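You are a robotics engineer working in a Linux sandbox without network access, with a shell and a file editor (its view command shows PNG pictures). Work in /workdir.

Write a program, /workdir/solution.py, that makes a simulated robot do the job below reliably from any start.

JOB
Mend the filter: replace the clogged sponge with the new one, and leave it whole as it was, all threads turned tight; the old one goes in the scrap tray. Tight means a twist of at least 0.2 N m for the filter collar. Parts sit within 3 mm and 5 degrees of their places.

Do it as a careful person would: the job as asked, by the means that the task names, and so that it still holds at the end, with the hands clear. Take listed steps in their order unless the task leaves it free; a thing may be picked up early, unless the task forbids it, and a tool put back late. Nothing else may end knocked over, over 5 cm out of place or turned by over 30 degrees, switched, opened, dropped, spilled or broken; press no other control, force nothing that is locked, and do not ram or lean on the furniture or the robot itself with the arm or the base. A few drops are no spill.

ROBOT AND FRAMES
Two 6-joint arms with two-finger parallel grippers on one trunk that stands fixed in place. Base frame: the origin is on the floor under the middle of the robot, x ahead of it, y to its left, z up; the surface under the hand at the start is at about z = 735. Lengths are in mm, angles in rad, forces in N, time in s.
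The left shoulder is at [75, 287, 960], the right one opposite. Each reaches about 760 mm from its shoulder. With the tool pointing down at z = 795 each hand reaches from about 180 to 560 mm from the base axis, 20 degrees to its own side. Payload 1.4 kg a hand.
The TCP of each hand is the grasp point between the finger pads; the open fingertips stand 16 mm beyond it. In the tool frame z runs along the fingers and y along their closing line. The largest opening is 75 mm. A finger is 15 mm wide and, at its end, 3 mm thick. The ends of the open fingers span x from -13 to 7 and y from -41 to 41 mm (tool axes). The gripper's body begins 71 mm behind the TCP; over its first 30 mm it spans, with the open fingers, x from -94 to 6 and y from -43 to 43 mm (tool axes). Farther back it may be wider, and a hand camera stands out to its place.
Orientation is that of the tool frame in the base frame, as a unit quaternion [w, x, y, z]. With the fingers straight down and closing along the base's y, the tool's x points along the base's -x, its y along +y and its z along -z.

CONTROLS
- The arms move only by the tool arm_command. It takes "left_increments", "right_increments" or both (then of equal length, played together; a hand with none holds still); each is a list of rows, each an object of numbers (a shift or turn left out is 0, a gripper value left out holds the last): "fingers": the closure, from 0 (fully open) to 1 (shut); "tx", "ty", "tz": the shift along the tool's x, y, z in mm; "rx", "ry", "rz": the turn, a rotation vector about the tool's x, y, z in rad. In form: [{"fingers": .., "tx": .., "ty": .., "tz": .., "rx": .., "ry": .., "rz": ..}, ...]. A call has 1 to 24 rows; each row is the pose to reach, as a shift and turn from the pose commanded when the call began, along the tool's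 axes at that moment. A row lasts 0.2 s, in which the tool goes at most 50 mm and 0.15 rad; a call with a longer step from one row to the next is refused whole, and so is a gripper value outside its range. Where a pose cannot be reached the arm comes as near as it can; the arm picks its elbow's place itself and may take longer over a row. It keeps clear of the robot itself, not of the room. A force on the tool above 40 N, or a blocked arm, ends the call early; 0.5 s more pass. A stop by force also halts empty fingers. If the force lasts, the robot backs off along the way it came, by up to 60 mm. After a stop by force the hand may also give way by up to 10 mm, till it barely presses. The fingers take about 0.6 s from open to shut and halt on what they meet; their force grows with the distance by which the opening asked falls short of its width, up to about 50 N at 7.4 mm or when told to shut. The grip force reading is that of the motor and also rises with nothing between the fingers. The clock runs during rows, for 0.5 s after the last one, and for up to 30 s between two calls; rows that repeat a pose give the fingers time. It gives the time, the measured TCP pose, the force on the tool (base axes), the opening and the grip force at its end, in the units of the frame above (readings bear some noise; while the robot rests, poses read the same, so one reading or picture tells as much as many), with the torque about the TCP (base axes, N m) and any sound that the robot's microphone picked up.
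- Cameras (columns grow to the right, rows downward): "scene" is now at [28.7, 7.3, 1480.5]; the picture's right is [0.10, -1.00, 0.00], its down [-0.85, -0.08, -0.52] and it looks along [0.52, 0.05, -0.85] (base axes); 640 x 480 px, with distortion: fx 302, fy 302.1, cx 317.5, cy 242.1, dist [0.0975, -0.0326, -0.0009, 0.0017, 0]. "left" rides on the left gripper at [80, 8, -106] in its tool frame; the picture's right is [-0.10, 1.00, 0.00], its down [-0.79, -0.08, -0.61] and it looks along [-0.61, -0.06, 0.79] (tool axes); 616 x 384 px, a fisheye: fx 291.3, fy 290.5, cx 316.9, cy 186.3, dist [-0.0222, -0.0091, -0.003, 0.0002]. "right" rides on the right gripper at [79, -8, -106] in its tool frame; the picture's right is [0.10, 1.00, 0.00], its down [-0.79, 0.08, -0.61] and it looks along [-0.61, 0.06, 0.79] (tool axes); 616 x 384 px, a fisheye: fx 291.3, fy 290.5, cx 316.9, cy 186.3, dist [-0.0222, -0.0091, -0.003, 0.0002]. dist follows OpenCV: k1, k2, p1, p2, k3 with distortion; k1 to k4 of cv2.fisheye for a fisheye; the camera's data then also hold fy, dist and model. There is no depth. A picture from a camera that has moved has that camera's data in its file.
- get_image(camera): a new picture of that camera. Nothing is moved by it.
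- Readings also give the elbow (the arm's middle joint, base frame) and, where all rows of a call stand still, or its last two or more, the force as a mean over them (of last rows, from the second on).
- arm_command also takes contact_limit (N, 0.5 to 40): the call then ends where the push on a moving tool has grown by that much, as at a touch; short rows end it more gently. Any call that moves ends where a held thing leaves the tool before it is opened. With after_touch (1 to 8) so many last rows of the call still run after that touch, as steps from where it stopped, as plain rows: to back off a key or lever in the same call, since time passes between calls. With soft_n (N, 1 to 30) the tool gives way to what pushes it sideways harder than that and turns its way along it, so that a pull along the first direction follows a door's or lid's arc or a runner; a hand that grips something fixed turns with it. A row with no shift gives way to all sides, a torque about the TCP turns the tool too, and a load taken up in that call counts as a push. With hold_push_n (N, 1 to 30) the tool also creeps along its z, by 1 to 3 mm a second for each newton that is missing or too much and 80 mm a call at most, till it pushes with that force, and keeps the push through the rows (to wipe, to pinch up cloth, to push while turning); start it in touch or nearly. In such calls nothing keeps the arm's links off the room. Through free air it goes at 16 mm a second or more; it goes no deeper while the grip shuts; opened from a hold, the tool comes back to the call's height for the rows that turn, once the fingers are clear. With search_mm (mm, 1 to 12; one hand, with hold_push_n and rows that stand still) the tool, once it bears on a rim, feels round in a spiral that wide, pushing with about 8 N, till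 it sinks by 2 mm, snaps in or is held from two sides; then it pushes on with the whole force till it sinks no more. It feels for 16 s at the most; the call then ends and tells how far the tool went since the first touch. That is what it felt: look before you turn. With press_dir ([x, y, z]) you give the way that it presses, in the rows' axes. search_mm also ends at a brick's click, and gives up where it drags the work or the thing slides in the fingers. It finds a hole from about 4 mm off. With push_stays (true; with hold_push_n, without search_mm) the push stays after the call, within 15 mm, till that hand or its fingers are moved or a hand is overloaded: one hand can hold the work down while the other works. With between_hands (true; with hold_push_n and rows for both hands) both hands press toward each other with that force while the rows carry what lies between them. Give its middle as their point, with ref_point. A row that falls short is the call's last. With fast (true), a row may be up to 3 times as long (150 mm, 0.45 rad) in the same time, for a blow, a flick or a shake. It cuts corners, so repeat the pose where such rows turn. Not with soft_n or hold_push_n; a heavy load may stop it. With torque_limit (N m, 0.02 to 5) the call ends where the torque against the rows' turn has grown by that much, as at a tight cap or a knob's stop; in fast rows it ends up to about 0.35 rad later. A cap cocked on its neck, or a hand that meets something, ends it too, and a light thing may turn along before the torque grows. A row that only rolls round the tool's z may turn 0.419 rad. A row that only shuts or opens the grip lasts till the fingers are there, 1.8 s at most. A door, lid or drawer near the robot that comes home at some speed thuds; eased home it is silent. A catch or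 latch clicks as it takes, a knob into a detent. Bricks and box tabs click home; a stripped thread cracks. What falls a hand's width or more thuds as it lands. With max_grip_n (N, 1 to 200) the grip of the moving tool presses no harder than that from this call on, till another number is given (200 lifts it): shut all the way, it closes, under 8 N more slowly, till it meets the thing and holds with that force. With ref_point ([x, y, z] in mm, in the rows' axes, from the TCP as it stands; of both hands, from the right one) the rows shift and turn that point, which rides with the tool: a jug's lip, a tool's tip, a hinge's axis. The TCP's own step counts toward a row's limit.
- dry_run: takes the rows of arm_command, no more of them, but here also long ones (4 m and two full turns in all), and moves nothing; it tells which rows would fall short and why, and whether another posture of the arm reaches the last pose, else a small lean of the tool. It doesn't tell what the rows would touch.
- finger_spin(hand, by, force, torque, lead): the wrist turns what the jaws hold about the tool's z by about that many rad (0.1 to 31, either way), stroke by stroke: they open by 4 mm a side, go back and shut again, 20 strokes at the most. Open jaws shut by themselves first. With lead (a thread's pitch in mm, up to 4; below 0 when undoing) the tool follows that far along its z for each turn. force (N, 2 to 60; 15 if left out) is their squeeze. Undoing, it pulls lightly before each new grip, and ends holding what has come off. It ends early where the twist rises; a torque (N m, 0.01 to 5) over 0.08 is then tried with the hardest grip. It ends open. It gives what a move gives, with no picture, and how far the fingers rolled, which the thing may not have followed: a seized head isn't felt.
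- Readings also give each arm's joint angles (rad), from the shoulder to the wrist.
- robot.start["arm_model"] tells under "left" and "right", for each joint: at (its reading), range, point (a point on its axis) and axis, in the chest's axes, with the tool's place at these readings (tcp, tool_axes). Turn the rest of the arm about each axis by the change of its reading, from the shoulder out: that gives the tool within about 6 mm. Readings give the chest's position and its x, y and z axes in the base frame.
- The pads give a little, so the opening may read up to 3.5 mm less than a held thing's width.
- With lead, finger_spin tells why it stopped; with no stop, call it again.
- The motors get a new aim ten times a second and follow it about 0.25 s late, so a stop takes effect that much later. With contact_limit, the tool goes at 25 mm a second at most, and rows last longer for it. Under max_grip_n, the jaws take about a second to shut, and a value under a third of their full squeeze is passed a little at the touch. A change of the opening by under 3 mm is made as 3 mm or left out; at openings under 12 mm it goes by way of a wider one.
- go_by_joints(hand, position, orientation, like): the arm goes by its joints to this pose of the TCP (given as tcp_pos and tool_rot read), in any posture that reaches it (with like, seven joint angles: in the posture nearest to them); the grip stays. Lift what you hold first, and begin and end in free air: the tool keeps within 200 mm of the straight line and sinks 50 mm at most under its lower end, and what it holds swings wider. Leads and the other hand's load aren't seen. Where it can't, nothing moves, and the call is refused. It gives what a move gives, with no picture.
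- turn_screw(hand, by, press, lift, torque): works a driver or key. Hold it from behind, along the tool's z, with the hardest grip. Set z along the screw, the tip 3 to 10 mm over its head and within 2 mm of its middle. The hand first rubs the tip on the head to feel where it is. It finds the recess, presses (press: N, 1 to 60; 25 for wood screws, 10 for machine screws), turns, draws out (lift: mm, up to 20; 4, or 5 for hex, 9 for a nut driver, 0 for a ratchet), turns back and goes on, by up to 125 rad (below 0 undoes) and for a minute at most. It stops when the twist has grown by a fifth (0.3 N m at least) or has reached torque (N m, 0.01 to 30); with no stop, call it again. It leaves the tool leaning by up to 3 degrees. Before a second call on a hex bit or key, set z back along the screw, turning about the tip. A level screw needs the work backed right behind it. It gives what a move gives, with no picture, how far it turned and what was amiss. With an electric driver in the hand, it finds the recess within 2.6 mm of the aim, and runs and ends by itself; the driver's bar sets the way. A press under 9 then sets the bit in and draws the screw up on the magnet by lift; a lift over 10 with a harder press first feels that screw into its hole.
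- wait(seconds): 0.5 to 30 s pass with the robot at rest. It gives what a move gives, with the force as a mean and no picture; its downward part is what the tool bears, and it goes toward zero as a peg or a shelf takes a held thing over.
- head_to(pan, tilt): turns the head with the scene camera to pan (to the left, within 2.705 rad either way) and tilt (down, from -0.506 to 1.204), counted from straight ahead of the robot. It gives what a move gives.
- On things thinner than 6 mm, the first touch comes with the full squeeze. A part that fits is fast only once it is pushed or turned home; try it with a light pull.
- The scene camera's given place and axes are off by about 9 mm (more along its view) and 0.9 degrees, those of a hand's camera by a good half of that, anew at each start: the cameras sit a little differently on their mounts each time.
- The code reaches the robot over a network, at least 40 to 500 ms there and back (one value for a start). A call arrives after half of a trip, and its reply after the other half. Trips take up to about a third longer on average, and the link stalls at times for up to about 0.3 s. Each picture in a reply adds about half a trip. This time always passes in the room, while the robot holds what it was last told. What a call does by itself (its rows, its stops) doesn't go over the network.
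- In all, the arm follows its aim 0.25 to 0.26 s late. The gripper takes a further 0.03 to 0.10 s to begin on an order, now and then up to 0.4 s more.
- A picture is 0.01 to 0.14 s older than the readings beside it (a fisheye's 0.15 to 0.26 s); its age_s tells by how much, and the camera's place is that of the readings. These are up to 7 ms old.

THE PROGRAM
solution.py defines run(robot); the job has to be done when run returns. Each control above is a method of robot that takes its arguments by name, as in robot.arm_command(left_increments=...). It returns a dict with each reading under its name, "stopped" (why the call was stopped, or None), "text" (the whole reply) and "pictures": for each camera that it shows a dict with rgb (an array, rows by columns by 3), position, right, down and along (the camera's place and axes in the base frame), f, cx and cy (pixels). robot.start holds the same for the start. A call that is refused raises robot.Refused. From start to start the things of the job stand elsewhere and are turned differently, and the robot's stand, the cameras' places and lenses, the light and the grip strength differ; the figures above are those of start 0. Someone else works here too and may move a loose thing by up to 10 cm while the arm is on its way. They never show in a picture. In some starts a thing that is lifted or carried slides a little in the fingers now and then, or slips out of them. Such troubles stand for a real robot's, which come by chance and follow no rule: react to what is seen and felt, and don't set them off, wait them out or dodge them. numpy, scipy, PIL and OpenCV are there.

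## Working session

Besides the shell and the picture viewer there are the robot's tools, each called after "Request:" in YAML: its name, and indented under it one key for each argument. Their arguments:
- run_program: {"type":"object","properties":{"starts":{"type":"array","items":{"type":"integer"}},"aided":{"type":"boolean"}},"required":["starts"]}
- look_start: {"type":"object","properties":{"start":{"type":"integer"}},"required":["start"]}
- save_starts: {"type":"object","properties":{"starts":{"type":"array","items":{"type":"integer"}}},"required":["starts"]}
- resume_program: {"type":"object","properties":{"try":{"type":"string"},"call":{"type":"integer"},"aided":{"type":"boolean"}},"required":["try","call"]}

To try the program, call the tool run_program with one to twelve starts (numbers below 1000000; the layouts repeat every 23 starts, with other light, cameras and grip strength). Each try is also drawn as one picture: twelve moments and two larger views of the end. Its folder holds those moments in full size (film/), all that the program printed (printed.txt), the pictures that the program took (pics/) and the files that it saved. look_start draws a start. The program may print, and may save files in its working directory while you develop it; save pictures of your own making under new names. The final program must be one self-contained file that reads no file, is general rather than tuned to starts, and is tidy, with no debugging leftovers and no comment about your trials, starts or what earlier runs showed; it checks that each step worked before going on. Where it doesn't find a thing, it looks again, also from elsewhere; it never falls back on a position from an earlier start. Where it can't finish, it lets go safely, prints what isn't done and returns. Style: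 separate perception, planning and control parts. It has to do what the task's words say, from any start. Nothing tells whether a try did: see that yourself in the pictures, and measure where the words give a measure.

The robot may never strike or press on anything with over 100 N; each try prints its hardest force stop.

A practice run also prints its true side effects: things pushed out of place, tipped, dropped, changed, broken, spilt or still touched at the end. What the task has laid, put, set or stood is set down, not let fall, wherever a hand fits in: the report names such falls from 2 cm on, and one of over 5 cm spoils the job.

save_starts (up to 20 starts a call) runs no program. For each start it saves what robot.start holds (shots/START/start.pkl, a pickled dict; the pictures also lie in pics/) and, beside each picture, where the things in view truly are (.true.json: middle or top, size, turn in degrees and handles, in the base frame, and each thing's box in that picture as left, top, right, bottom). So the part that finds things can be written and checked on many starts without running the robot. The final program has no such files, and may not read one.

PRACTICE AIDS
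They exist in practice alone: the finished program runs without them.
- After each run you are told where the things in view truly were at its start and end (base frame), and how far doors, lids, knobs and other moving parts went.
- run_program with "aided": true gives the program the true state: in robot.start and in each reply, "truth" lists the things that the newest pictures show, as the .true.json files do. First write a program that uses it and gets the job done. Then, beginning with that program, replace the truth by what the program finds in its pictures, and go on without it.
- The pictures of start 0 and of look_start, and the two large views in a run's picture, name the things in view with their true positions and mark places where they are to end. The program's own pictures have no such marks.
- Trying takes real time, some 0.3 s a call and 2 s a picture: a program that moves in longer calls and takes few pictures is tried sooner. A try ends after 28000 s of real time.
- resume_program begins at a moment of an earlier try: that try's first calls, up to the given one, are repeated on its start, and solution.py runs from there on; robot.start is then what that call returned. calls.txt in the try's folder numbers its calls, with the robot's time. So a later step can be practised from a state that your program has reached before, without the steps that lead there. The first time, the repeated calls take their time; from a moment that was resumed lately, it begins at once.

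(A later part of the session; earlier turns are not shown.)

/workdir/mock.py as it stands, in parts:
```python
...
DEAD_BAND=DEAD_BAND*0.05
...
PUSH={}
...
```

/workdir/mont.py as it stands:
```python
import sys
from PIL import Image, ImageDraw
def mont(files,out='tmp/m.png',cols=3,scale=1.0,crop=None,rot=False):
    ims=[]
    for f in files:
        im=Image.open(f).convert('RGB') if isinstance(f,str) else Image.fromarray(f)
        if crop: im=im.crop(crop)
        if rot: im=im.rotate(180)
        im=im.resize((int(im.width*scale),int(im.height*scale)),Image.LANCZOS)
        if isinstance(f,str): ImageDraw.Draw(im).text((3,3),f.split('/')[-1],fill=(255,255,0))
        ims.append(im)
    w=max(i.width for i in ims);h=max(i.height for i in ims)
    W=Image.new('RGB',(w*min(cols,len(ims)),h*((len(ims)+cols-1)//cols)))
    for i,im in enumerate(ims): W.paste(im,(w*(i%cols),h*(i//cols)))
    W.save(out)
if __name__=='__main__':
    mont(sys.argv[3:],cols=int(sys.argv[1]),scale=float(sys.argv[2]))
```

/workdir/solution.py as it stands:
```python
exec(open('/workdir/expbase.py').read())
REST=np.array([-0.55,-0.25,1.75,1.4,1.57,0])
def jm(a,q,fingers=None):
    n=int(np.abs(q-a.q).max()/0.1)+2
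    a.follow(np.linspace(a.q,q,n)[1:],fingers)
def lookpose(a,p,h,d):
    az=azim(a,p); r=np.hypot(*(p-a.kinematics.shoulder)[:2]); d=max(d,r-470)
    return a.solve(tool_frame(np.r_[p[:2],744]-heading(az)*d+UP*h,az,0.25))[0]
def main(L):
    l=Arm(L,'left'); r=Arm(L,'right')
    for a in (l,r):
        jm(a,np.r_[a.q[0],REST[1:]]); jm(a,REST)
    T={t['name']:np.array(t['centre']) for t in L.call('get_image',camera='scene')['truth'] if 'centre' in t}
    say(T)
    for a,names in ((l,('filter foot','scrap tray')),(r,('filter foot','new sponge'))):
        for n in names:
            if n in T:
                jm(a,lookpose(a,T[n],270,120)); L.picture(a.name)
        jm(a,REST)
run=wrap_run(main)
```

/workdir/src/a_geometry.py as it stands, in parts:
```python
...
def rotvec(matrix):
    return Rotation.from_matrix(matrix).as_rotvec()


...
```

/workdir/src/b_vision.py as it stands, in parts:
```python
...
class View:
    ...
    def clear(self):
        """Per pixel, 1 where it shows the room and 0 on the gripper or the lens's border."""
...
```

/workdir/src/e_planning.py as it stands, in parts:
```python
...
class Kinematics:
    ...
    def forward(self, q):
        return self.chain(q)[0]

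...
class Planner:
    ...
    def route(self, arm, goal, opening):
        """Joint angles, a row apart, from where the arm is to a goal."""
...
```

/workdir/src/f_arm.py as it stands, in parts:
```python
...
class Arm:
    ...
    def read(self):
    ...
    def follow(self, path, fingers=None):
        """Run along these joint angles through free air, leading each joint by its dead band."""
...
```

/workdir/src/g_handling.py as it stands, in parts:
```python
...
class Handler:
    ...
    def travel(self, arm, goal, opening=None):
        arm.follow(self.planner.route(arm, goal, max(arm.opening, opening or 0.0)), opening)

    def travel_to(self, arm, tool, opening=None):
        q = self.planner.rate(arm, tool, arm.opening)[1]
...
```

```bash
cd /workdir && cat src/h_job.py; cat mock.py; cat harness.py; cat build.py
```

```text
# =============================================================================
# Control: the job
# =============================================================================

ATTEMPTS = 5
HOLD_PUSH = 17.0  # N with which the foot is held down
STROKE_OPENING = 62.0


class Job(Handler):
    """The steps of the job. Each starts from the state that things are in, so it can be tried again."""

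    def __init__(self, link):
        super().__init__(link)
        self.home = None  # where the filter is kept while it is worked on
        self.failed_holds = []

    def run(self):
        steps = (("find the filter", self.find_filter),
                 ("take the lift tube off", self.remove_tube),
                 ("unscrew the collar", self.remove_collar),
                 ("put the clogged sponge in the scrap tray", self.scrap_old_sponge),
                 ("put the new sponge on", self.fit_new_sponge),
                 ("screw the collar on tight", self.fit_collar),
                 ("push the lift tube home", self.fit_tube))
        for number, (_, step) in enumerate(steps):
            trouble = self.attempt(step)
            if trouble:
                print(f"Gave up because {trouble}. Not done: " + "; ".join(name for name, _ in steps[number:]) + ".")
                break
        self.attempt(self.withdraw)

    def attempt(self, step):
        """Try a step till it works. Returns the last trouble if it never does."""
        trouble = None
        for _ in range(ATTEMPTS):
            try:
                if trouble:
                    self.recover()
                return step()
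            except Trouble as error:
                trouble = error
        return trouble

    def recover(self):
        """Get the hands out of whatever they were doing, and find what they have dropped."""
        scene = self.scene
        for arm in sorted(self.arms, key=lambda arm: -arm.tool.p[2]):
            if np.abs(arm.q - REST).max() < 0.1:
                continue
            if arm.load and arm.opening < arm.load.grip_width - 12:
                part = arm.load
                self.unload(arm)
                part.pose = None
            pinching = not arm.load and 5 < arm.opening < 60
            arm.relax()
            if pinching:
                arm.set_fingers(min(FULL_OPENING, arm.opening + 20))
            clear = scene.filter.pose.p[2] + scene.filter.height + 15 if scene.filter.pose else 0.0
            lowest = arm.load_pose.p[2] if arm.load else arm.tool.p[2] - TIP_REACH
            if lowest < clear:
                raised = arm.solve(arm.tool.shifted(UP * min(clear - lowest, 100.0)))[0]
                arm.move(arm.pose_at(raised + np.maximum(0.55 - raised[2], 0) * np.eye(6)[2]), 10.0)
        for part in scene.parts:
            if part.pose is None and part not in scene.filter.levels and part not in scene.carried:
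                self.retrieve(part)

    def retrieve(self, part):
        """Find a part that has been dropped: it may have fallen back on the post."""
        scene = self.scene
        arm = self.nearest_arm(scene.filter.middle, scene.filter)
        height = find_level(self.inspect(arm, scene.filter), scene, part, part.seat - 2, POST_TOP + 2)
        if height is None:
            self.search(part)
        else:
            scene.filter.add(part, height)

    def carrier(self, part):
        return next((arm for arm in self.arms if arm.load is part), None)

    def fetch(self, part, choose):
        """Have a hand hold a loose part upright; choose gives the arm and the grip. Returns that arm."""
        for _ in range(3):
            if self.carrier(part):
                return self.carrier(part)
            if part.pose is None:
                self.search(part)
            if part.standing:
                arm, grip = choose()
                self.inspect(arm, part)
                if part.standing and choose()[0] is arm:
                    self.take(arm, part, choose()[1])
            else:
                self.inspect(self.nearest_arm(part.middle, part), part)
                if not part.standing:
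                    self.stand_up(part)
        if not self.carrier(part):
            raise Trouble(f"the {part.name} couldn't be picked up")
        return self.carrier(part)

    def withdraw(self):
        for arm in self.arms:
            if arm.load:
                self.park(arm)
        for arm in self.arms:
            if self.scene.board:
                self.rest(arm)

    # --- taking the filter apart ---

    def find_filter(self):
        self.fold()
        self.survey()
        if self.scene.filter.pose is None:
            self.search(self.scene.filter)

    def remove_tube(self):
        tube = self.scene.tube
        if tube in self.scene.filter.levels:
            self.pull_tube()
        if self.carrier(tube):
            self.park(self.carrier(tube))

    def pull_tube(self):
        """One hand presses the foot down while the other tugs harder and harder."""
        scene, planner, tube = self.scene, self.planner, self.scene.tube
        holder = planner.tug(self.arms, self.failed_holds)[0]
        puller = planner.other(holder)
        for arm in (puller, holder):
            self.inspect(arm, scene.filter)
        _, hold, frame, grip = planner.tug([holder], self.failed_holds)
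        self.failed_holds.append((holder, hold))
        pressing = self.press_foot(holder, hold)
        frame = self.reach_for(puller, tube, frame.laid_on(scene.pose_of(tube)), grip, 45.0)
        self.clasp(puller, tube)
        gripping, start = puller.q, puller.tool.p[2]
        self.link.sounds = ""
        for peak in (24, 30, 36, 42, 48):
            pulls = np.minimum([14, 25, 36, 48, 48, 48, 36, 25, 14], peak)
            pushes = np.maximum(0.8 * np.r_[pulls[1:], 14], HOLD_PUSH)
            self.link.play({puller: [gripping + puller.straining(UP * pull, gripping) for pull in pulls],
                            holder: [pressing + holder.straining(-UP * push, pressing) for push in pushes]})
            if "pop" in self.link.sounds or puller.tool.p[2] - start > 20:
                break
        else:
            raise Trouble("the lift tube doesn't come off")
        puller.relax()
        self.hold(puller, tube, frame.shifted(puller.tool.p - (frame * grip).p))
        puller.grip = frame.inverse() * puller.pose_at(gripping)
        self.hold(puller, tube, puller.load_pose)
        holder.play([pressing] * 2)
        holder.move(holder.tool.shifted(UP * 35 + 0.6 * level(holder.tool.p - scene.filter.pose.p)), 12.0)
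        if puller.load_pose.p[2] < scene.filter.pose.p[2] + POST_TOP + 15:
            puller.move(puller.tool.shifted(UP * 30), 10.0)
        self.check_load(puller)

    def press_foot(self, arm, hold):
        """Press the foot's disc down with the shut fingertips. Returns the joint angles at the touch."""
        foot = self.scene.filter
        away = unit(level(hold.apply((0, 0, TIP_REACH))))

        def over(out, up):
            return hold.shifted(foot.pose.p + away * out + UP * up)

        for out, up, reach in ((60, 100, 30.0), (20, 50, 20.0)):
            was = foot.pose
            self.travel_to(arm, over(out, up), 0.0)
            self.resight(arm, foot, reach)
            if foot.pose.gap(was)[0] > 20:
                raise Trouble("the filter was moved")
        arm.settle(over(2, 20), 1.5)
        self.sight(arm, foot)
        arm.move(over(0, -2), 4.0)
        touch = arm.q
        arm.play([touch + arm.straining(-UP * push, touch) for push in HOLD_PUSH * np.array([0.3, 0.6, 0.9, 1, 1])])
        tip = foot.pose.local(arm.tool.apply((0, 0, TIP_REACH)))
        if abs(tip[2] - FOOT[0][2]) > 6.5 or abs(norm(tip[:2]) - HOLD_RADIUS) > 10:
            raise Trouble("the fingertips missed the foot")
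        return touch

    def collar_frame(self, yaw):
        return Pose.upright(self.scene.pose_of(self.scene.collar).p, yaw)

    def measure_collar(self, arm):
        """Look at the filter and note the collar's height on it."""
        scene = self.scene
        view = self.resight(arm, scene.filter, 15.0, touched=True)
        height = find_level(view, scene, scene.collar, scene.collar.seat - 3, POST_TOP + 2)
        if height is None:
            raise Trouble("the collar doesn't show on the post")
        scene.filter.add(scene.collar, height)
        return height

    def sweep(self, arm, grip, start, end, pace, place=None):
        """Joint angles that swing the hand about the collar's axis, which glides to a place meanwhile."""
        here = (arm.tool * grip.inverse()).p
        shares = np.linspace(0, 1, int(abs(end - start) / pace) + 2)
        way = 0 * here if place is None else place - here
        return arm.trace(Pose.upright(here + share * way, start + share * (end - start)) * grip for share in shares)

    def grip_collar(self, arm, grip, yaw):
        arm.settle(self.collar_frame(yaw) * grip, 1.8)
        self.clasp(arm, self.scene.collar)

    def stroke(self, arm, grip, start, end, push):
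        """Turn the gripped collar, pressing so that the foot keeps its hold on the board."""
        here = (arm.tool * grip.inverse()).p
        back = level(self.home - here)
        arm.bear(self.sweep(arm, grip, start, end, 0.11, here + back * min(1.0, 8 / (norm(back) + 1e-9))), -UP * push)
        arm.relax()

    def swing_back(self, arm, grip, start, end):
        """Let the collar go and swing round it for the next stroke. Returns the collar's height."""
        scene = self.scene
        arm.set_fingers(STROKE_OPENING)
        self.unload(arm)
        here = (arm.tool * grip.inverse()).p
        scene.filter.pose = Pose(level(here) + UP * scene.filter.pose.p[2])
        arm.move(arm.tool.shifted(UP * 14))
        arm.follow(self.sweep(arm, grip, start, end, 0.125)[1:])
        return self.measure_collar(arm)

    def come_to_collar(self, clockwise):
        """Bring a hand over the collar. Returns the arm, its grip and the yaws at which strokes start and end."""
        scene = self.scene
        arm = self.planner.strokes(self.arms)[0]
        self.inspect(arm, scene.filter)
        _, grip, low, high = self.planner.strokes([arm])
        start, end = (high, low) if clockwise else (low, high)
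        self.travel_to(arm, (self.collar_frame(start) * grip).shifted(UP * 45), STROKE_OPENING)
        self.resight(arm, scene.filter, 24.0)
        arm.move((self.collar_frame(start) * grip).shifted(UP * 14), 12.0)
        self.measure_collar(arm)
        self.home = scene.filter.pose.p
        return arm, grip, start, end

    def remove_collar(self):
        collar = self.scene.collar
        if collar in self.scene.filter.levels:
            self.unscrew_collar()
        if self.carrier(collar):
            self.park(self.carrier(collar))

    def unscrew_collar(self):
        scene, collar = self.scene, self.scene.collar
        arm, grip, start, end = self.come_to_collar(clockwise=False)
        heights = [scene.filter.levels[collar]]
        while len(heights) < 3 or heights[-1] - heights[-3] > 0.9 or heights[-1] < collar.seat + 5:
            if len(heights) > 22:
                raise Trouble("the collar doesn't come loose")
            self.grip_collar(arm, grip, start)
            self.stroke(arm, grip, start, end, 18.0 if heights[-1] < collar.seat + 1.2 else 6.0)
            heights.append(self.swing_back(arm, grip, end, start))
        self.grip_collar(arm, grip, start)
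        self.hold(arm, collar, self.collar_frame(start))
        arm.move(arm.tool.shifted(UP * (POST_TOP + 14 - heights[-1])), 5.0)
        self.check_load(arm)

    def scrap_old_sponge(self):
        scene, sponge = self.scene, self.scene.old_sponge
        if scene.tray is None:
            self.inspect_tray(self.arms[0])

        def choose():
            return self.planner.transfer(sponge, scene.tray, (0.25, 0.4, 0.55, 0.7, 0.85, 0.1))

        if sponge in scene.filter.levels:
            self.inspect_tray(choose()[0])
            arm, grip = choose()
            self.inspect(arm, scene.filter)
            self.take(arm, sponge, grip)
        arm = self.fetch(sponge, choose)
        self.inspect_tray(arm)
        self.set_down(arm, cheapest(self.planner.stations(arm, self.planner.tray_place(arm), arm.grip, FULL_OPENING, 45,
                                                          (scene.tray,)), "the scrap tray is out of reach"), 45.0)
        arm.view()

    # --- putting it together ---

    def thread_on(self, arm, frame, lowest):
        """Lower the carried part over the post, towards a height. Returns the height that it gets to."""
        foot = self.scene.filter

        def at(height, aside=0.0):
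            return frame.laid_on(foot.pose.raised(height)).shifted(aside) * arm.grip

        def height():
            return foot.pose.local(arm.load_pose.p)[2]

        self.make_way(arm)
        for _ in range(3):
            was = foot.pose
            self.travel_to(arm, at(POST_TOP + 30))
            self.check_load(arm, self.resight(arm, foot, 24.0))
            if foot.pose.gap(was)[0] < 15:
                break
        for _ in range(3):
            arm.settle(at(POST_TOP + 4), 0.8)
            self.resight(arm, foot, 6.0, touched=True)
            if norm(level(arm.load_pose.p - foot.pose.p)) < 1.0:
                break
        arm.move(at(lowest), 3.0)
        return height()

    def fit_new_sponge(self):
        scene, sponge = self.scene, self.scene.new_sponge
        arm = self.fetch(sponge, lambda: self.planner.transfer(sponge, scene.filter, (0.25, 0.4, 0.55, 0.7, 0.1)))
        frame = cheapest(self.planner.stations(arm, scene.filter.pose.raised(sponge.seat), arm.grip, FULL_OPENING,
                                               POST_TOP + 20 - sponge.seat, (scene.filter,)), "the filter is out of reach")
        height = self.thread_on(arm, frame, sponge.seat - 5)
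        if height > sponge.seat + 4:
            raise Trouble("the new sponge doesn't go down the post")
        arm.relax()
        self.let_go(arm)
        scene.filter.add(sponge, sponge.seat)
        arm.move(arm.tool.shifted(UP * 75), 12.0)
        height = find_level(self.resight(arm, scene.filter, 24.0, touched=True), scene, sponge, sponge.seat - 3, POST_TOP)

    def fit_collar(self):
        scene, collar = self.scene, self.scene.collar
        arm = self.fetch(collar, lambda: self.planner.strokes(self.arms)[:2])
        _, grip, end, start = self.planner.strokes([arm], [arm.grip])
        height = self.thread_on(arm, Pose.upright(scene.filter.pose.p, start), collar.seat + 2)
        self.home = scene.filter.pose.p
        scene.filter.add(collar, height)
        heights = [height]
        self.stroke(arm, arm.grip, start, end, 6.0)
        heights.append(self.swing_back(arm, arm.grip, end, start))
        grip = self.planner.strokes([arm])[1]
        while heights[-1] > collar.seat + 1.6:
            if len(heights) > 14:
                raise Trouble("the collar doesn't go down")
< truncated lines 335-352 >
...elf.planner.transfer(tube, scene.filter, (0.18, 0.3, 0.45)))
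        frame = cheapest(self.planner.stations(arm, scene.filter.pose.raised(tube.seat), arm.grip, 45.0, 45,
                                               (scene.filter,)), "the filter is out of reach")
        height = self.thread_on(arm, frame, tube.seat)
        for push in (8, 14, 20, 26, 32, 38):
            arm.bear([arm.q] * 3, -UP * push)
        arm.relax()
        self.let_go(arm, 50.0)
        scene.filter.add(tube, tube.seat)
        arm.move(arm.tool.shifted(UP * 55), 12.0)
        height = find_level(self.resight(arm, scene.filter, 24.0, touched=True), scene, tube, tube.seat - 3, POST_TOP + 4)


def run(robot):
    Job(Link(robot)).run()
"""Offline logic test: ideal arms, perception replaced by truth."""
import glob,os,sys,pickle,json,time
s=int(sys.argv[1]); opts=sys.argv[2:]
os.environ['DBGFILE']=f'/workdir/tmp/mock{s}.txt'
for f in sorted(glob.glob('/workdir/src/[a-y]_*.py')): exec(compile(open(f).read(),f,'exec'))
st=pickle.load(open(f'/workdir/shots/{s}/start.pkl','rb')); T={}
for c in ['scene','left','right']:
    for t in json.load(open(f'/workdir/shots/{s}/pics/000_{c}.true.json'))['things']: T[t['name']]=t
t=T['airlift scrap']; Rb=turn(UP*np.radians(t['yaw']+90)); W=Scene()
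W.place_board(Pose(np.r_[t['top'][:2],744]-Rb@(-50,180,0),Rb)); W.place_tray(W.board*Pose((-50,180,0)))
W.filter.pose=Pose(np.r_[T['filter foot']['centre'][:2],744])
W.new_sponge.pose=Pose(np.r_[T['new sponge']['centre'][:2] if 'new sponge' in T else (169,-448),744])
rng=np.random.default_rng(s+len(opts))
def twin(shape):
    if shape[0][3]=='dark': return W.filter
    return next(p for p in W.parts if p.shape[0][3]==shape[0][3])
def truepose(b): return b.pose if b is W.filter else W.pose_of(b)
class View:
    def __init__(self,p,pose=None,gripper=None): self.pose=pose or Pose(p['position']); self.gripper=gripper
def find_board(v): return W.board
def find_tray(v,sc,pts): return W.tray.pose.raised(-11),1.0
def calibrate_mount(n,s): return n,1.0
def seen(shape):
    b=Body(shape,truepose(twin(shape))); b.quality=b.match=0.8; b.seen_height=10; return b
def find_body(v,shape,poses,shifts,others,*a,**k):
    b=seen(shape); return b if norm(b.middle-poses[0].apply(UP*b.height/2))<np.abs(shifts).max()*1.3+8 else None
def find_anywhere(v,sc,thing): return None if twin(thing.shape) in W.filter.levels else seen(thing.shape)
def find_level(v,sc,part,lo,hi):
    h=W.filter.levels.get(twin(part.shape)); return h if h is not None and lo-2<h<hi+2 else None
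def _mfit(self,*a,**k):
    b=seen(self.shape); self.pose,self.quality=b.pose,0.8; return self
Body.fit=_mfit
DEAD_BAND=DEAD_BAND*0.05
PLAN=[0]; _st=Arm.straining
PUSH={}
def straining(self,f,q):
    if not PLAN[0]: PUSH[self.name]=f[2]
    return _st(self,f,q)*(1 if PLAN[0] else 0)
Arm.straining=straining
_tug=Planner.tug
def tug(self,*a):
    PLAN[0]=1
    try: return _tug(self,*a)
    finally: PLAN[0]=0
Planner.tug=tug
class Robot:
    class Refused(Exception): pass
    def __init__(self):
        self.start=st; chest=Pose(st["chest position"], np.array(st["chest axes"]).T); self.t=0; self.worst=(99,None); self.drops=[o[5:] for o in opts if o.startswith('drop:')]
        self.K={h:Kinematics(st['arm_model'][h],chest) for h in ('left','right')}; self.q={h:K.home.copy() for h,K in self.K.items()}
        self.w={h:75.0 for h in self.K}; self.held={h:None for h in self.K}; self.minq3=9
    def reply(self,text='',stopped=None):
        o={'time':self.t,'text':text,'stopped':stopped,'pictures':{}}
        for h,K in self.K.items():
            t=K.forward(self.q[h]); x,y,z,w=Rotation.from_matrix(t.R).as_quat(); q=np.zeros(7); q[K.used]=self.q[h]
            o.update({h+'_tcp_pos':t.p,h+'_tool_rot':[w,x,y,z],h+'_joint angles':q,h+'_grip_width':self.w[h],h+'_wrist_force':[0,0,0],h+'_ft_torque':[0,0,0],h+'_grasp_force':0})
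        return o
    def get_image(self,camera): self.t+=0.3; return {**self.reply(),'pictures':{camera:st['pictures'][camera]}}
    def wait(self,seconds): self.t+=seconds; return self.reply()
    def head_to(self,**k): return self.reply()
    def arm_command(self,**k):
        text=''; stopped=None; both='left_increments' in k and 'right_increments' in k
        for h,K in self.K.items():
            rows=k.get(h+'_increments')
            if not rows: continue
            assert len(rows)<=24
            o=K.forward(self.q[h]); last=o; o2='left' if h=='right' else 'right'
            for i,r in enumerate(rows):
                p=o*Pose([r['tx'],r['ty'],r['tz']],turn([r['rx'],r['ry'],r['rz']])); d,a=last.gap(p); assert d<=50 and a<=0.15,(d,a)
                held=self.held[h]
                if held and held[0] not in W.filter.levels:
                    pp=p*held[1]; part=held[0]; on=norm(level(pp.p-W.filter.pose.p))<5
                    floor=744+((99 if part is W.collar else 120 if part is W.tube else 40) if on else 4 if W.tray.distance(pp.p[None]*(1,1,0)+UP*750)[0]<0 else 0)
                    if pp.axis[2]>0.9 and pp.p[2]<floor:
                        p=p.shifted(UP*(floor-pp.p[2]))
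                        if on and part is not W.new_sponge and part is not W.old_sponge: W.filter.add(part,floor-744)
                q,miss=K.inverse(p,self.q[h]); q=np.clip(q,*K.limits.T); miss=K.forward(q).gap(p)[0]
                self.q[h]=q; self.minq3=min(self.minq3,q[2])
                if held:
                    part=held[0]
                    if part is W.collar and part in W.filter.levels:
                        lv=W.filter.levels[part]; dy=rotvec(p.R@last.R.T)[2]
                        if lv>=99 and (p*held[1]).p[2]>744+103: W.filter.remove(part)
                        else: W.filter.add(part,float(np.clip(lv+dy*3/6.283,90,99)))
                        if lv<=90 and dy<-0.01 and 'torque_limit' in k: stopped='the torque passed its limit'; break
                    elif part in W.filter.levels and part is not W.tube and (p*held[1]).p[2]>744+45: W.filter.remove(part)
                    if part not in W.filter.levels: part.pose=p*held[1]
                    if part not in W.filter.levels and self.drops and self.drops[0] in part.name and norm(level(part.pose.p-W.filter.pose.p))>100 and part.pose.p[2]>790:
                        self.drops.pop(0); part.pose=part.resting_poses(part.pose.p)[rng.integers(1,9)]; self.held[h]=None; self.w[h]=0.; stopped='the held thing left the tool'; break
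                last=p
                sp=K.spheres(q,self.w[h]); near=[b for b in [W.filter]+list(W.parts) if truepose(b) is not None and b.shape and Body(b.shape,truepose(b)).distance(p.p[None])[0]<14]
                for name,g in [(getattr(b,'name',type(b).__name__+str(b.half) if isinstance(b,Box) else ''),(b.distance(sp[:,:3])-sp[:,3]).min()) for b in W.solids(*near,*([held[0]] if held else []))]+[('arm',sphere_gaps(sp,self.K[o2].spheres(self.q[o2],self.w[o2])).min())]:
                    if g<self.worst[0] and self.t>1: self.worst=(round(g),name,h,len(LOG))
                if miss>2: text+=f'approached as far as the arm can: row {i+1} (miss {miss:.0f} q {q})'; break
            self.t+=0.2*len(rows)/(2 if both else 1)+0.7
            f=rows[-1].get('fingers'); t=K.forward(self.q[h])
            if f is not None and not stopped:
                w=75*(1-f)
                if w<1:
                    for b in W.parts[::-1]:
                        pp=W.pose_of(b); l=pp.local(t.p)
                        if norm(l[:2])<9 and 0<l[2]<b.height+9 and self.w[h]>b.grip_width: w=b.grip_width; self.held[h]=(b,t.inverse()*pp); break
                    if self.held[h]: w=self.held[h][0].grip_width
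                elif self.held[h] and w>self.w[h]:
                    b=self.held[h][0]; self.held[h]=None
                    if b not in W.filter.levels:
                        if norm(level(b.pose.p-W.filter.pose.p))<5: W.filter.add(b,b.seat)
                        else: b.pose=Pose(level(b.pose.p)+UP*744)
                self.w[h]=w
            if self.held[h] and self.held[h][0] is W.tube and W.tube in W.filter.levels and (both or PUSH.get(h,0)<-19):
                self.q[h]=K.inverse(t.shifted(UP*(45 if both else 108-W.filter.levels[W.tube])),self.q[h])[0]; text+='heard: pop' if both else 'heard: click'
                if both: W.filter.remove(W.tube); W.tube.pose=K.forward(self.q[h])*self.held[h][1]
                else: W.filter.add(W.tube,108.)
        PUSH.clear()
        return self.reply(text,stopped)
exec(open('/workdir/harness.py').read()); OVERLAYS[0]=False
os.chdir('/workdir/tmp'); t0=time.time(); R=Robot(); run(R)
txt=open(os.environ['DBGFILE']).read()
print(s,'sim %.0fs cpu %.0fs'%(R.t,time.time()-t0),'calls',len(LOG),'troubles',txt.count('recover()'),'worst',R.worst,'q3 %.2f'%R.minq3,{p.name:h for p,h in W.filter.levels.items()},'tray',W.tray.pose.local(W.old_sponge.pose.p)[:2] if W.old_sponge.pose else None)
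# ---- dev harness ----
import pickle,sys,time,traceback,os
np.set_printoptions(precision=1,suppress=True,linewidth=220)
DBG=open(os.environ.get('DBGFILE','dbg.txt'),'w'); LOG=[]; DEPTH=[0]; JOB=[None]; OVERLAYS=[True]
def now(): return JOB[0].link.readings['time'] if JOB[0] else 0
def say(*a): print(f'[{len(LOG)-1} {now():.0f}s]'+' '*DEPTH[0],*a,file=DBG,flush=True)
_call=Link.call
def call(self,control,**k):
    o=_call(self,control,**k)
    LOG.append((control,k,{**o,'pictures':{c:{a:b for a,b in p.items() if a!='rgb'} for c,p in o.get('pictures',{}).items()}}))
    extra=[l for l in o['text'].split('\n') if l and not l.startswith(('left_','right_','time','chest','head pan','taken','left joints','right joints','stops so'))]
    if extra: say('TEXT',extra)
    return o
Link.call=call
def tr(names=('filter foot','lift tube','filter collar','clogged sponge','new sponge','scrap tray')):
    return ' '.join(f"{t['name'].split()[t['name'][0] in 'fls']}{[int(x) for x in t['centre']]}y{t['yaw']:.0f}t{t['tilt']}".replace(' ','') for t in JOB[0].link.readings.get('truth',[]) if t['name'] in names)
TN={'filter':'filter foot','lift tube':'lift tube','collar':'filter collar','clogged sponge':'clogged sponge','new sponge':'new sponge'}
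def fmt(x):
    if isinstance(x,Pose): return f'{x.p}/{np.degrees(x.axis[:2])}'
    if isinstance(x,(Arm,Part,Filter)): return x.name
    if isinstance(x,Body): return f'Body({fmt(x.pose)} m{x.match:.2f} q{x.quality:.2f})'
    if isinstance(x,float): return f'{x:.2f}'
    if isinstance(x,(tuple,)): return '('+', '.join(map(fmt,x))+')'
    if isinstance(x,(View,Box,Scene,list)) or callable(x): return type(x).__name__
    return str(x)
def state(a):
    r=a.link.readings
    return f"{a.name} {a.tool.p} lead{(1000*a.lead).round().astype(int)} F{np.array(r[a.name+'_wrist_force'])} T{(100*a.torque).round().astype(int)} w{a.opening} g{r[a.name+'_grasp_force']}"
def traced(cls,name,before=True,after=None):
    f=getattr(cls,name)
    def g(self,*a,**k):
        head=name+'('+', '.join(map(fmt,a))+')'
        if before: say(head); DEPTH[0]+=1
        try: out=f(self,*a,**k)
        except Trouble as e:
            say('TROUBLE in',name,':',e); raise
        finally:
            if before: DEPTH[0]-=1
        if after: say('=',name if before else head,after(self,out,*a,**k))
        return out
    setattr(cls,name,g)
def overlay(view,bodies,tag=''):
    if not OVERLAYS[0]: return
    from PIL import Image,ImageDraw
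    im=Image.fromarray((255*(view.rgb/255)**0.75).astype('uint8')).resize((view.width*2,view.height*2),Image.BICUBIC); d=ImageDraw.Draw(im)
    for b,c in zip(bodies,['red','yellow','cyan','magenta']*3):
        for u,v in (view.project(b.pose.apply(b.outline(view,[o for o in bodies if o is not b])[0]))+.5)*2: d.rectangle([u-.5,v-.5,u+.5,v+.5],fill=c)
    if view.fisheye: im=im.rotate(180)
    os.makedirs('ov',exist_ok=True); im.save(f'ov_{len(LOG)-1:03d}{tag}.jpg',quality=88)
LAST={}
_fit=Body.fit
def fit(self,*a,**k):
    _fit(self,*a,**k); LAST['fit']=self; return self
Body.fit=fit
_fb=find_body
def find_body(view,shape,poses,shifts,others,*a,**k):
    LAST['fit']=None; b=_fb(view,shape,poses,shifts,others,*a,**k); LAST['body']=b or LAST['fit']; LAST['view']=view; return b
_fl=find_level
def find_level(view,scene,part,low,high):
    h=_fl(view,scene,part,low,high); b=LAST['fit']; say('level',part.name,fmt(h),b and f'm{b.match:.2f} q{b.quality:.2f} {scene.filter.pose.local(b.pose.p)}',tr((TN[part.name],)))
    if b: overlay(view,[b],'l')
    return h
_ft=find_tray
def find_tray(*a):
    t,c=_ft(*a); say('tray',fmt(t),'%.2f'%c,tr(('scrap tray',))); return t,c
def after_sight(self,out,arm,thing,*a,**k):
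    b=LAST['body']
    overlay(LAST['view'],[Body(thing.shape,thing.pose)] if out else [b] if b else [],'' if out else 'x')
    return f"{'ok' if out else 'MISSED'} {fmt(b)} -> {thing.pose.p} shift{arm.shift[:2]} off{(1000*arm.offset).round().astype(int)} {tr((TN[thing.name],))}"
_cl=Handler.check_load
def check_load(self,arm,view=None):
    was=arm.grip; view=view or arm.view(); _cl(self,arm,view); b=LAST['fit']
    if b:
        overlay(view,[b],'h'); rel=(arm.tool*was.inverse()).inverse()*b.pose
        say('load',arm.load.name,'w',arm.opening,f'q{b.quality:.2f}',fmt(rel),'ADOPTED' if arm.grip is not was else '',tr((TN[arm.load.name],)))
Handler.check_load=check_load
for n in 'find_filter remove_tube remove_collar scrap_old_sponge fit_new_sponge fit_collar fit_tube withdraw recover retrieve search inspect inspect_tray stand_up take park pull_tube tighten'.split():
    if hasattr(Job,n): traced(Job,n)
traced(Job,'sight',False,after_sight)
traced(Job,'spot',False,lambda s,o,v,t:f'{o} {fmt(LAST.get("body"))} -> {fmt(t.pose)}')
for n in 'press_foot set_down thread_on'.split(): traced(Job,n,True,lambda s,o,a,*r,**k:f'{fmt(o) if isinstance(o,float) else ""} {state(a)} {tr()}')
traced(Job,'clasp',False,lambda s,o,a,*r,**k:state(a))
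traced(Arm,'bear',False,lambda s,o,*r,**k:state(s)+' '+tr(('filter foot','filter collar','lift tube')))
traced(Arm,'settle',False,lambda s,o,p,*r,**k:'err %s %.3f'%(s.tool.p-p.p,s.tool.gap(p)[1]))
for n in ('tug','strokes','transfer','erection'): traced(Planner,n,False,lambda s,o,*r,**k:fmt(o))
_play=Link.play
def play(self,plans,*a,**k):
    _play(self,plans,*a,**k)
    if len(plans)>1:
        for arm in plans: say('two',state(arm))
        say(tr(('filter foot','lift tube')))
Link.play=play
def run(robot):
    LOG.append(('start',{},robot.start))
    try:
        JOB[0]=Job(Link(robot)); JOB[0].run()
        if 'truth' in robot.start: JOB[0].link.picture('scene'); say('END',tr())
    except BaseException:
        say(traceback.format_exc()); raise
    finally: pickle.dump(LOG,open('log.pkl','wb'))
import glob,sys
src=''.join(open(f).read() for f in sorted(glob.glob('/workdir/src/[a-y]_*.py')))
mode=sys.argv[1] if len(sys.argv)>1 else 'dev'
if mode!='final':
    src+='\n\n'+open('/workdir/harness.py').read()
    for extra in sys.argv[2:]: src+='\n'+open(extra).read()
open('/workdir/solution.py','w').write(src)
print(mode,len(src.split('\n')),'lines')
```

```bash
cd /workdir && sed -n 325,366p src/h_job.py; cat tmp/mock0.txt | head -80; cat dev.py; ls runs; nproc
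```

```text
        height = self.thread_on(arm, Pose.upright(scene.filter.pose.p, start), collar.seat + 2)
        self.home = scene.filter.pose.p
        scene.filter.add(collar, height)
        heights = [height]
        self.stroke(arm, arm.grip, start, end, 6.0)
        heights.append(self.swing_back(arm, arm.grip, end, start))
        grip = self.planner.strokes([arm])[1]
        while heights[-1] > collar.seat + 1.6:
            if len(heights) > 14:
                raise Trouble("the collar doesn't go down")
            self.grip_collar(arm, grip, start)
            self.stroke(arm, grip, start, end, 6.0)
            heights.append(self.swing_back(arm, grip, end, start))
        self.tighten(arm, grip, start, end)

    def tighten(self, arm, grip, start, end):
        for _ in range(2):
            self.grip_collar(arm, grip, start)
            path = self.sweep(arm, grip, start, end, 0.05)
            for first in range(0, len(path) - 1, 5):
                arm.bear(path[first:first + 6], -UP * 16)
            arm.relax()
            self.swing_back(arm, grip, end, start)
        arm.move(arm.tool.shifted(UP * 30), 12.0)

    def fit_tube(self):
        scene, tube = self.scene, self.scene.tube
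        arm = self.fetch(tube, lambda: self.planner.transfer(tube, scene.filter, (0.18, 0.3, 0.45)))
        frame = cheapest(self.planner.stations(arm, scene.filter.pose.raised(tube.seat), arm.grip, 45.0, 45,
                                               (scene.filter,)), "the filter is out of reach")
        height = self.thread_on(arm, frame, tube.seat)
        for push in (8, 14, 20, 26, 32, 38):
            arm.bear([arm.q] * 3, -UP * push)
        arm.relax()
        self.let_go(arm, 50.0)
        scene.filter.add(tube, tube.seat)
        arm.move(arm.tool.shifted(UP * 55), 12.0)
        height = find_level(self.resight(arm, scene.filter, 24.0, touched=True), scene, tube, tube.seat - 3, POST_TOP + 4)


def run(robot):
    Job(Link(robot)).run()
[0 0s] find_filter()
[5 13s]  = spot(View, filter) True None -> [433.  51. 744.]/[0. 0.]
[5 13s]  = spot(View, new sponge) True None -> [ 517. -157.  744.]/[0. 0.]
[5 13s]  tray [553. 227. 744.]/[0. 0.] 1.00 
[5 13s] remove_tube()
[5 13s]  pull_tube()
[5 13s]   = tug((left, right), list) (right, [-34.1 -39.1  24.3]/[ 4.9 29.5], [433.  51. 852.]/[0. 0.], [ 0.  0. 72.]/[16.9  0. ])
[5 13s]   inspect(left, filter)
[7 17s]    = sight(left, filter, 135.00) ok Body([433.  51. 744.]/[0. 0.] m0.80 q0.80) -> [433.  51. 744.] shift[-0.  0.] off[0 0 0 0 0 0] 
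[7 17s]   inspect(right, filter)
[10 26s]    = sight(right, filter, 135.00) ok Body([433.  51. 744.]/[0. 0.] m0.80 q0.80) -> [433.  51. 744.] shift[0. 0.] off[0 0 0 0 0 0] 
[10 26s]   = tug(list, list) (right, [-34.1 -39.1  24.3]/[ 4.9 29.5], [433.  51. 852.]/[0. 0.], [ 0.  0. 72.]/[16.9  0. ])
[10 26s]   press_foot(right, [-34.1 -39.1  24.3]/[ 4.9 29.5])
[12 29s]    = sight(right, filter, 30.00, False, View) ok Body([433.  51. 744.]/[0. 0.] m0.80 q0.80) -> [433.  51. 744.] shift[ 0. -0.] off[0 0 0 0 0 0] 
[14 31s]    = sight(right, filter, 20.00, False, View) ok Body([433.  51. 744.]/[0. 0.] m0.80 q0.80) -> [433.  51. 744.] shift[-0. -0.] off[0 0 0 0 0 0] 
[15 34s]    = settle([397.4  10.5 788.3]/[ 4.9 29.5], 1.50) err [-0.1 -0.7 -0.4] 0.002
[16 34s]    = sight(right, filter) ok Body([433.  51. 744.]/[0. 0.] m0.80 q0.80) -> [433.  51. 744.] shift[ 0. -0.] off[0 0 0 0 0 0] 
[18 38s]   = press_foot  right [399.1  12.1 766.8] lead[0 0 0 0 0 0] F[0 0 0] T[0 0 0] w0.0 g0 
[20 43s]   = sight(left, filter, 24.00, False, View) ok Body([433.  51. 744.]/[0. 0.] m0.80 q0.80) -> [433.  51. 744.] shift[-0.  0.] off[0 0 0 0 0 0] 
[22 47s]   = settle([433.  51. 924.]/[14.1 -9.4], 1.50) err [ 0.1 -0.  -0.2] 0.001
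[23 47s]   = sight(left, filter, 6.00) ok Body([433.  51. 744.]/[0. 0.] m0.80 q0.80) -> [433.  51. 744.] shift[-0.  0.] off[0 0 0 0 0 0] 
[24 48s]   = clasp(left, lift tube) left [433.1  51.  923.8] lead[0 0 0 0 0 0] F[0 0 0] T[0 0 0] w20.0 g0
[25 51s]   TEXT ['heard: pop']
[25 51s]   two left [433.1  51.  969. ] lead[   0   -9  194 -184    0    0] F[0 0 0] T[0 0 0] w20.0 g0
[25 51s]   two right [399.1  12.1 766.8] lead[0 0 0 0 0 0] F[0 0 0] T[0 0 0] w0.0 g0
[25 51s]   
[29 56s]   load lift tube w 20.0 q0.80 [ 0.  -0.1  0. ]/[0.  0.1]  
[29 56s]  park(left)
[30 60s]   set_down(left, [383. 207. 744.]/[0. 0.])
[31 64s]    TEXT ['approached as far as the arm can: row 1 (miss 37 q [0.6 0.8 0.3 1.5 1.6 0. ])']
[31 64s]    TROUBLE in set_down : a pose was out of reach
[31 64s]   TROUBLE in park : a pose was out of reach
[31 64s]  TROUBLE in remove_tube : a pose was out of reach
[31 64s] recover()
[32 65s]  TEXT ['approached as far as the arm can: row 1 (miss 18 q [ 0.6  0.8  0.4  1.4  1.6 -0. ])']
[32 65s]  TROUBLE in recover : a pose was out of reach
[32 65s] recover()
[33 67s] remove_tube()
[33 67s]  park(left)
[33 67s]   set_down(left, [383. 207. 744.]/[0. 0.])
[34 71s]    TEXT ['approached as far as the arm can: row 4 (miss 27 q [0.5 0.9 0.  1.5 1.6 0. ])']
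[34 71s]    TROUBLE in set_down : a pose was out of reach
[34 71s]   TROUBLE in park : a pose was out of reach
[34 71s]  TROUBLE in remove_tube : a pose was out of reach
[34 71s] recover()
[35 72s] remove_tube()
[35 72s]  park(left)
[35 72s]   set_down(left, [383. 207. 744.]/[0. 0.])
[37 77s]    load lift tube w 20.0 q0.80 [ 0.  -0.1  0. ]/[0.  0.1]  
[42 87s]   = set_down  left [450.7 159.9 878.2] lead[ -9 -15  50  36  16 -19] F[0 0 0] T[0 0 0] w50.0 g0 
[43 88s]   = sight(left, lift tube, 24.00, True, View) ok Body([438.5 167.8 744. ]/[0. 0.] m0.80 q0.80) -> [438.5 167.8 744. ] shift[-0.  0.] off[0 0 0 0 0 0] 
[43 88s] remove_collar()
[43 88s]  = strokes((left, right)) (left, [ 0.  0. 19.]/[14.2  0. ], -2.34, 1.16)
[43 88s]  inspect(left, filter)
[45 91s]   = sight(left, filter, 135.00) ok Body([433.  51. 744.]/[0. 0.] m0.80 q0.80) -> [433.  51. 744.] shift[-0.  0.] off[0 0 0 0 0 0] 
[45 91s]  = strokes(list) (left, [ 0.  0. 19.]/[14.2  0. ], -2.34, 1.16)
[47 96s]  = sight(left, filter, 24.00, False, View) ok Body([433.  51. 744.]/[0. 0.] m0.80 q0.80) -> [433.  51. 744.] shift[-0.  0.] off[0 0 0 0 0 0] 
[49 98s]  = sight(left, filter, 15.00, True, View) ok Body([433.  51. 744.]/[0. 0.] m0.80 q0.80) -> [433.  51. 744.] shift[-0.  0.] off[0 0 0 0 0 0] 
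[49 98s]  level collar 90.00 None 
[52 105s]  = settle([433.  51. 853.]/[ -9.8 -10.2], 1.80) err [ 21.1 -14.6  17.3] 0.073
[53 106s]  TROUBLE in clasp : the fingers missed the collar
[53 106s]  TROUBLE in remove_collar : the fingers missed the collar
[53 106s] recover()
[55 109s] remove_collar()
[55 109s]  = strokes((left, right)) (left, [ 0.  0. 19.]/[14.2  0. ], -2.34, 1.16)
[55 109s]  inspect(left, filter)
[57 114s]   = sight(left, filter, 135.00) ok Body([433.  51. 744.]/[0. 0.] m0.80 q0.80) -> [433.  51. 744.] shift[-0.  0.] off[0 0 0 0 0 0] 
[57 114s]  = strokes(list) (left, [ 0.  0. 19.]/[14.2  0. ], -2.34, 1.16)
[59 118s]  = sight(left, filter, 24.00, False, View) ok Body([433.  51. 744.]/[0. 0.] m0.80 q0.80) -> [433.  51. 744.] shift[-0.  0.] off[0 0 0 0 0 0] 
[61 121s]  = sight(left, filter, 15.00, True, View) ok Body([433.  51. 744.]/[0. 0.] m0.80 q0.80) -> [433.  51. 744.] shift[-0.  0.] off[0 0 0 0 0 0] 
[61 121s]  level collar 90.00 None 
[64 128s]  = settle([433.  51. 853.]/[ -9.8 -10.2], 1.80) err [ 21.1 -14.6  17.3] 0.073
[65 129s]  TROUBLE in clasp : the fingers missed the collar
[65 129s]  TROUBLE in remove_collar : the fingers missed the collar
[65 129s] recover()
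[67 132s] remove_collar()
[67 132s]  = strokes((left, right)) (left, [ 0.  0. 19.]/[14.2  0. ], -2.34, 1.16)
[67 132s]  inspect(left, filter)
[69 136s]   = sight(left, filter, 135.00) ok Body([433.  51. 744.]/[0. 0.] m0.80 q0.80) -> [433.  51. 744.] shift[-0.  0.] off[0 0 0 0 0 0] 
[69 136s]  = strokes(list) (left, [ 0.  0. 19.]/[14.2  0. ], -2.34, 1.16)
import glob,pickle,json,sys
import numpy as np
from PIL import Image, ImageDraw
from mont import mont
np.set_printoptions(precision=2,suppress=True,linewidth=200)
for f in sorted(glob.glob('/workdir/src/[a-y]_*.py')): exec(compile(open(f).read(),f,'exec'))
def draw(view,bodies,s=3,box=None,extra=(),gam=0.75,rot=False,size=None):
    px=[view.project(b.pose.apply(b.outline(view,[o for o in bodies if o is not b])[0])) for b in bodies]+[np.atleast_2d(e) for e in extra]
    A=np.vstack(px) if px else np.zeros((0,2))
    if box is None:
        if len(A)==0: box=(0,0,view.width,view.height)
        else:
            c=(A.min(0)+A.max(0))/2; h=(A.max(0)-A.min(0)).max()/2+12; box=tuple(int(v) for v in np.r_[c-h,c+h])
    if size: s=size/(box[2]-box[0])
    im=Image.fromarray((255*(view.rgb/255)**gam).astype('uint8')).crop(box); im=im.resize((int(im.width*s),int(im.height*s)),Image.BICUBIC)
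    d=ImageDraw.Draw(im)
    for P,c in zip(px,['red','yellow','cyan','magenta']*5):
        for u,v in (P-box[:2]+0.5)*s: d.rectangle([u-.5,v-.5,u+.5,v+.5],fill=c)
    return np.array(im.rotate(180) if rot else im)
def loadlog(d): return pickle.load(open(d+'/log.pkl','rb'))
def pics(log,cam=None):
    last={}
    for i,(n,k,o) in enumerate(log):
        last.update(o)
        for c,p in o.get('pictures',{}).items():
            if cam is None or c in cam: yield i,c,p,dict(last)
def truth(o): return {t['name']:t for t in o.get('truth',[])}
def shot(s):
    d=pickle.load(open(f'shots/{s}/start.pkl','rb')); T={}
    for c in ['scene','left','right']:
        for t in json.load(open(f'shots/{s}/pics/000_{c}.true.json'))['things']: T[t['name']]=t
    return d,T
def toolpose(o,h):
    q=o[h+'_tool_rot']; return Pose(o[h+'_tcp_pos'],Rotation.from_quat([*q[1:],q[0]]).as_matrix())
def nominal(h):
    s=1 if h=='left' else -1
    R=np.array([[-0.0976*s,0.9952,0],[-0.7873,-0.0772*s,-0.6117],[-0.6088,-0.0597*s,0.7911]]).T
    return Pose([79.5,8*s,-105.9],Rotation.from_matrix(R).as_matrix())
def campose(p): return Pose(p['position'],Rotation.from_matrix(np.column_stack([p['right'],p['down'],p['along']])).as_matrix())
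002_start1
004_start0
005_start0
005_start19
006_start0
006_start11
007_start0
007_start12
007_start19
008_start0
008_start12
008_start19
009_start0
010_start0
011_start0
012_start0
013_start0
014_start0
015_start0
016_start0
016_start1
016_start10
016_start11
016_start2
016_start3
016_start4
016_start5
016_start6
016_start7
016_start8
016_start9
017_start13
017_start14
017_start15
017_start17
017_start18
017_start20
017_start21
017_start22
2
```

```bash
cd /workdir && python3 - <<'E'
s=open('mock.py').read()
s=s.replace("self.minq3=9\n","self.minq3=9; self.cmd={h:K.forward(self.q[h]) for h,K in self.K.items()}\n")
s=s.replace("o=K.forward(self.q[h]); last=o;","o=self.cmd[h]; last=o; lastp=K.forward(self.q[h]);")
s=s.replace("assert d<=50 and a<=0.15,(d,a)\n","assert d<=50 and a<=0.15,(d,a)\n                last=self.cmd[h]=p\n")
s=s.replace("dy=rotvec(p.R@last.R.T)[2]","dy=rotvec(p.R@lastp.R.T)[2]").replace("                last=p\n","                lastp=p\n")
s=s.replace("        PUSH.clear()\n","        PUSH.clear()\n        if stopped: self.cmd={h:K.forward(self.q[h]) for h,K in self.K.items()}\n")
open('mock.py','w').write(s)
s=open('src/g_handling.py').read()
s=s.replace("""        arm.follow(self.planner.route(arm, goal, max(arm.opening, opening or 0.0)), opening)
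""","""        arm.follow(self.planner.route(arm, goal, max(arm.opening, opening or 0.0)), opening)
        arm.lead = np.clip(arm.lead, -DEAD_BAND, DEAD_BAND)
""")
open('src/g_handling.py','w').write(s)
E
time ./py mock.py 0; grep -c . tmp/mock0.txt; grep -n "TROUBLE\|TEXT\|Trace" tmp/mock0.txt | head -20
```

```text
0 sim 625s cpu 29s calls 307 troubles 0 worst (0, 'filter', 'right', 17) q3 0.78 {'new sponge': 40.0, 'collar': 90.0, 'lift tube': 108.0} tray [ 0.1 -0.1]
234
23:[25 51s]   TEXT ['heard: pop']
224:[298 612s]  TEXT ['heard: click']
226:[299 613s]  TEXT ['heard: click']
228:[300 615s]  TEXT ['heard: click']
230:[301 616s]  TEXT ['heard: click']
real	0m29.715s
user	0m29.225s
sys	0m0.111s
```

```bash
cd /workdir && ./py build.py dev && (for s in $(seq 1 22); do ./py mock.py $s; done > tmp/mockall.txt 2>&1 &)
```

```text
dev 2085 lines
```

Request:
run_program:
  starts: [0,2,3,4]
  aided: true

```text
start 0: the program ran to its end; ended at 521 s after 246 calls; force stops 0; side effects: none; picture: runs/018_start0/film.png
truly, at the start (base frame, mm): filter foot middle [433.0, 51.0, 805.0], turned -52.0 degrees; new sponge middle [517.0, -157.0, 769.0], turned 90.0 degrees; filter collar middle [433.0, 51.0, 842.0], turned -52.0 degrees; lift tube middle [433.0, 51.0, 895.0], turned -52.0 degrees; clogged sponge middle [433.0, 51.0, 809.0], turned -52.0 degrees; airlift scrap top [553.0, 227.0, 748.0], turned -90.0 degrees; scrap tray middle [553.0, 227.0, 755.0], turned -90.0 degrees; filter work board middle [601.0, 47.0, 739.0], turned -90.0 degrees
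truly, at the end (base frame, mm): filter foot middle [422.0, 49.0, 805.0], turned -49.0 degrees; new sponge middle [517.0, -157.0, 769.0], turned 90.0 degrees; filter collar middle [337.0, -83.0, 752.0], turned 179.0 degrees; lift tube middle [389.0, 207.0, 786.0], turned -38.0 degrees; clogged sponge middle [335.0, 136.0, 769.0], turned -39.0 degrees; airlift scrap top [553.0, 227.0, 748.0], turned -90.0 degrees
Gave up because the clogged sponge slipped out of the fingers. Not done: put the clogged sponge in the scrap tray; put the new sponge on; screw the collar on tight; push the lift tube home.

start 2: the program ran to its end; ended at 599 s after 275 calls; force stops 0; side effects: none; picture: runs/018_start2/film.png
truly, at the start (base frame, mm): filter foot middle [335.0, -82.0, 805.0], turned -124.0 degrees; new sponge middle [443.0, -258.0, 769.0], turned 96.0 degrees; filter collar middle [335.0, -82.0, 842.0], turned -124.0 degrees; lift tube middle [335.0, -82.0, 895.0], turned -124.0 degrees; clogged sponge middle [335.0, -82.0, 809.0], turned -124.0 degrees; airlift scrap top [470.0, 136.0, 748.0], turned -92.0 degrees; scrap tray middle [470.0, 136.0, 755.0], turned -92.0 degrees; filter work board middle [514.0, -45.0, 739.0], turned -92.0 degrees; filter leaflet middle [673.0, -51.0, 877.0], turned -92.0 degrees
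truly, at the end (base frame, mm): filter foot middle [384.0, -18.0, 805.0], turned -116.0 degrees; new sponge middle [443.0, -258.0, 769.0], turned 96.0 degrees; filter collar middle [289.0, 52.0, 752.0], turned -151.0 degrees; lift tube middle [228.0, 114.0, 757.0], turned -138.0 degrees; clogged sponge middle [256.0, -107.0, 769.0], turned -75.0 degrees; airlift scrap top [470.0, 138.0, 748.0], turned -93.0 degrees
Gave up because the clogged sponge slipped out of the fingers. Not done: put the clogged sponge in the scrap tray; put the new sponge on; screw the collar on tight; push the lift tube home.

start 3: the program ran to its end; ended at 614 s after 291 calls; force stops 0; side effects: none; picture: runs/018_start3/film.png
truly, at the start (base frame, mm): filter foot middle [346.0, -112.0, 805.0], turned -91.0 degrees; new sponge middle [510.0, -202.0, 769.0], turned 115.0 degrees; filter collar middle [346.0, -112.0, 842.0], turned -91.0 degrees; lift tube middle [346.0, -112.0, 895.0], turned -91.0 degrees; clogged sponge middle [346.0, -112.0, 809.0], turned -91.0 degrees; airlift scrap top [468.0, 185.0, 748.0], turned -91.0 degrees; scrap tray middle [468.0, 185.0, 755.0], turned -91.0 degrees; filter work board middle [514.0, 4.0, 739.0], turned -91.0 degrees; filter leaflet middle [673.0, 0.0, 877.0], turned -91.0 degrees
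truly, at the end (base frame, mm): filter foot middle [343.0, -111.0, 805.0], turned -76.0 degrees; new sponge middle [465.0, -215.0, 769.0], turned 113.0 degrees; filter collar middle [401.0, 17.0, 752.0], turned -175.0 degrees; lift tube middle [271.0, 19.0, 786.0], turned -92.0 degrees; clogged sponge middle [440.0, 195.0, 782.0], turned -35.0 degrees; scrap tray middle [468.0, 185.0, 755.0], turned -91.0 degrees
Gave up because the new sponge slipped out of the fingers. Not done: put the new sponge on; screw the collar on tight; push the lift tube home.

start 4: the program ran to its end; ended at 646 s after 261 calls; force stops 0; side effects: none; picture: runs/018_start4/film.png
truly, at the start (base frame, mm): filter foot middle [437.0, -121.0, 805.0], turned -87.0 degrees; new sponge middle [378.0, -276.0, 769.0], turned 40.0 degrees; filter collar middle [437.0, -121.0, 842.0], turned -87.0 degrees; lift tube middle [437.0, -121.0, 895.0], turned -87.0 degrees; clogged sponge middle [437.0, -121.0, 809.0], turned -87.0 degrees; airlift scrap top [443.0, 80.0, 748.0], turned -86.0 degrees; scrap tray middle [443.0, 80.0, 755.0], turned -86.0 degrees; filter work board middle [504.0, -97.0, 739.0], turned -86.0 degrees; filter leaflet middle [662.0, -87.0, 877.0], turned -86.0 degrees
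truly, at the end (base frame, mm): filter foot middle [440.0, -130.0, 805.0], turned 119.0 degrees; new sponge middle [378.0, -276.0, 769.0], turned 40.0 degrees; filter collar middle [286.0, -164.0, 752.0], turned 48.0 degrees; lift tube middle [299.0, -43.0, 786.0], turned -65.0 degrees; clogged sponge middle [270.0, 100.0, 769.0], turned 90.0 degrees; airlift scrap top [443.0, 79.0, 748.0], turned -86.0 degrees
Gave up because the clogged sponge slipped out of the fingers. Not done: put the clogged sponge in the scrap tray; put the new sponge on; screw the collar on tight; push the lift tube home.
```

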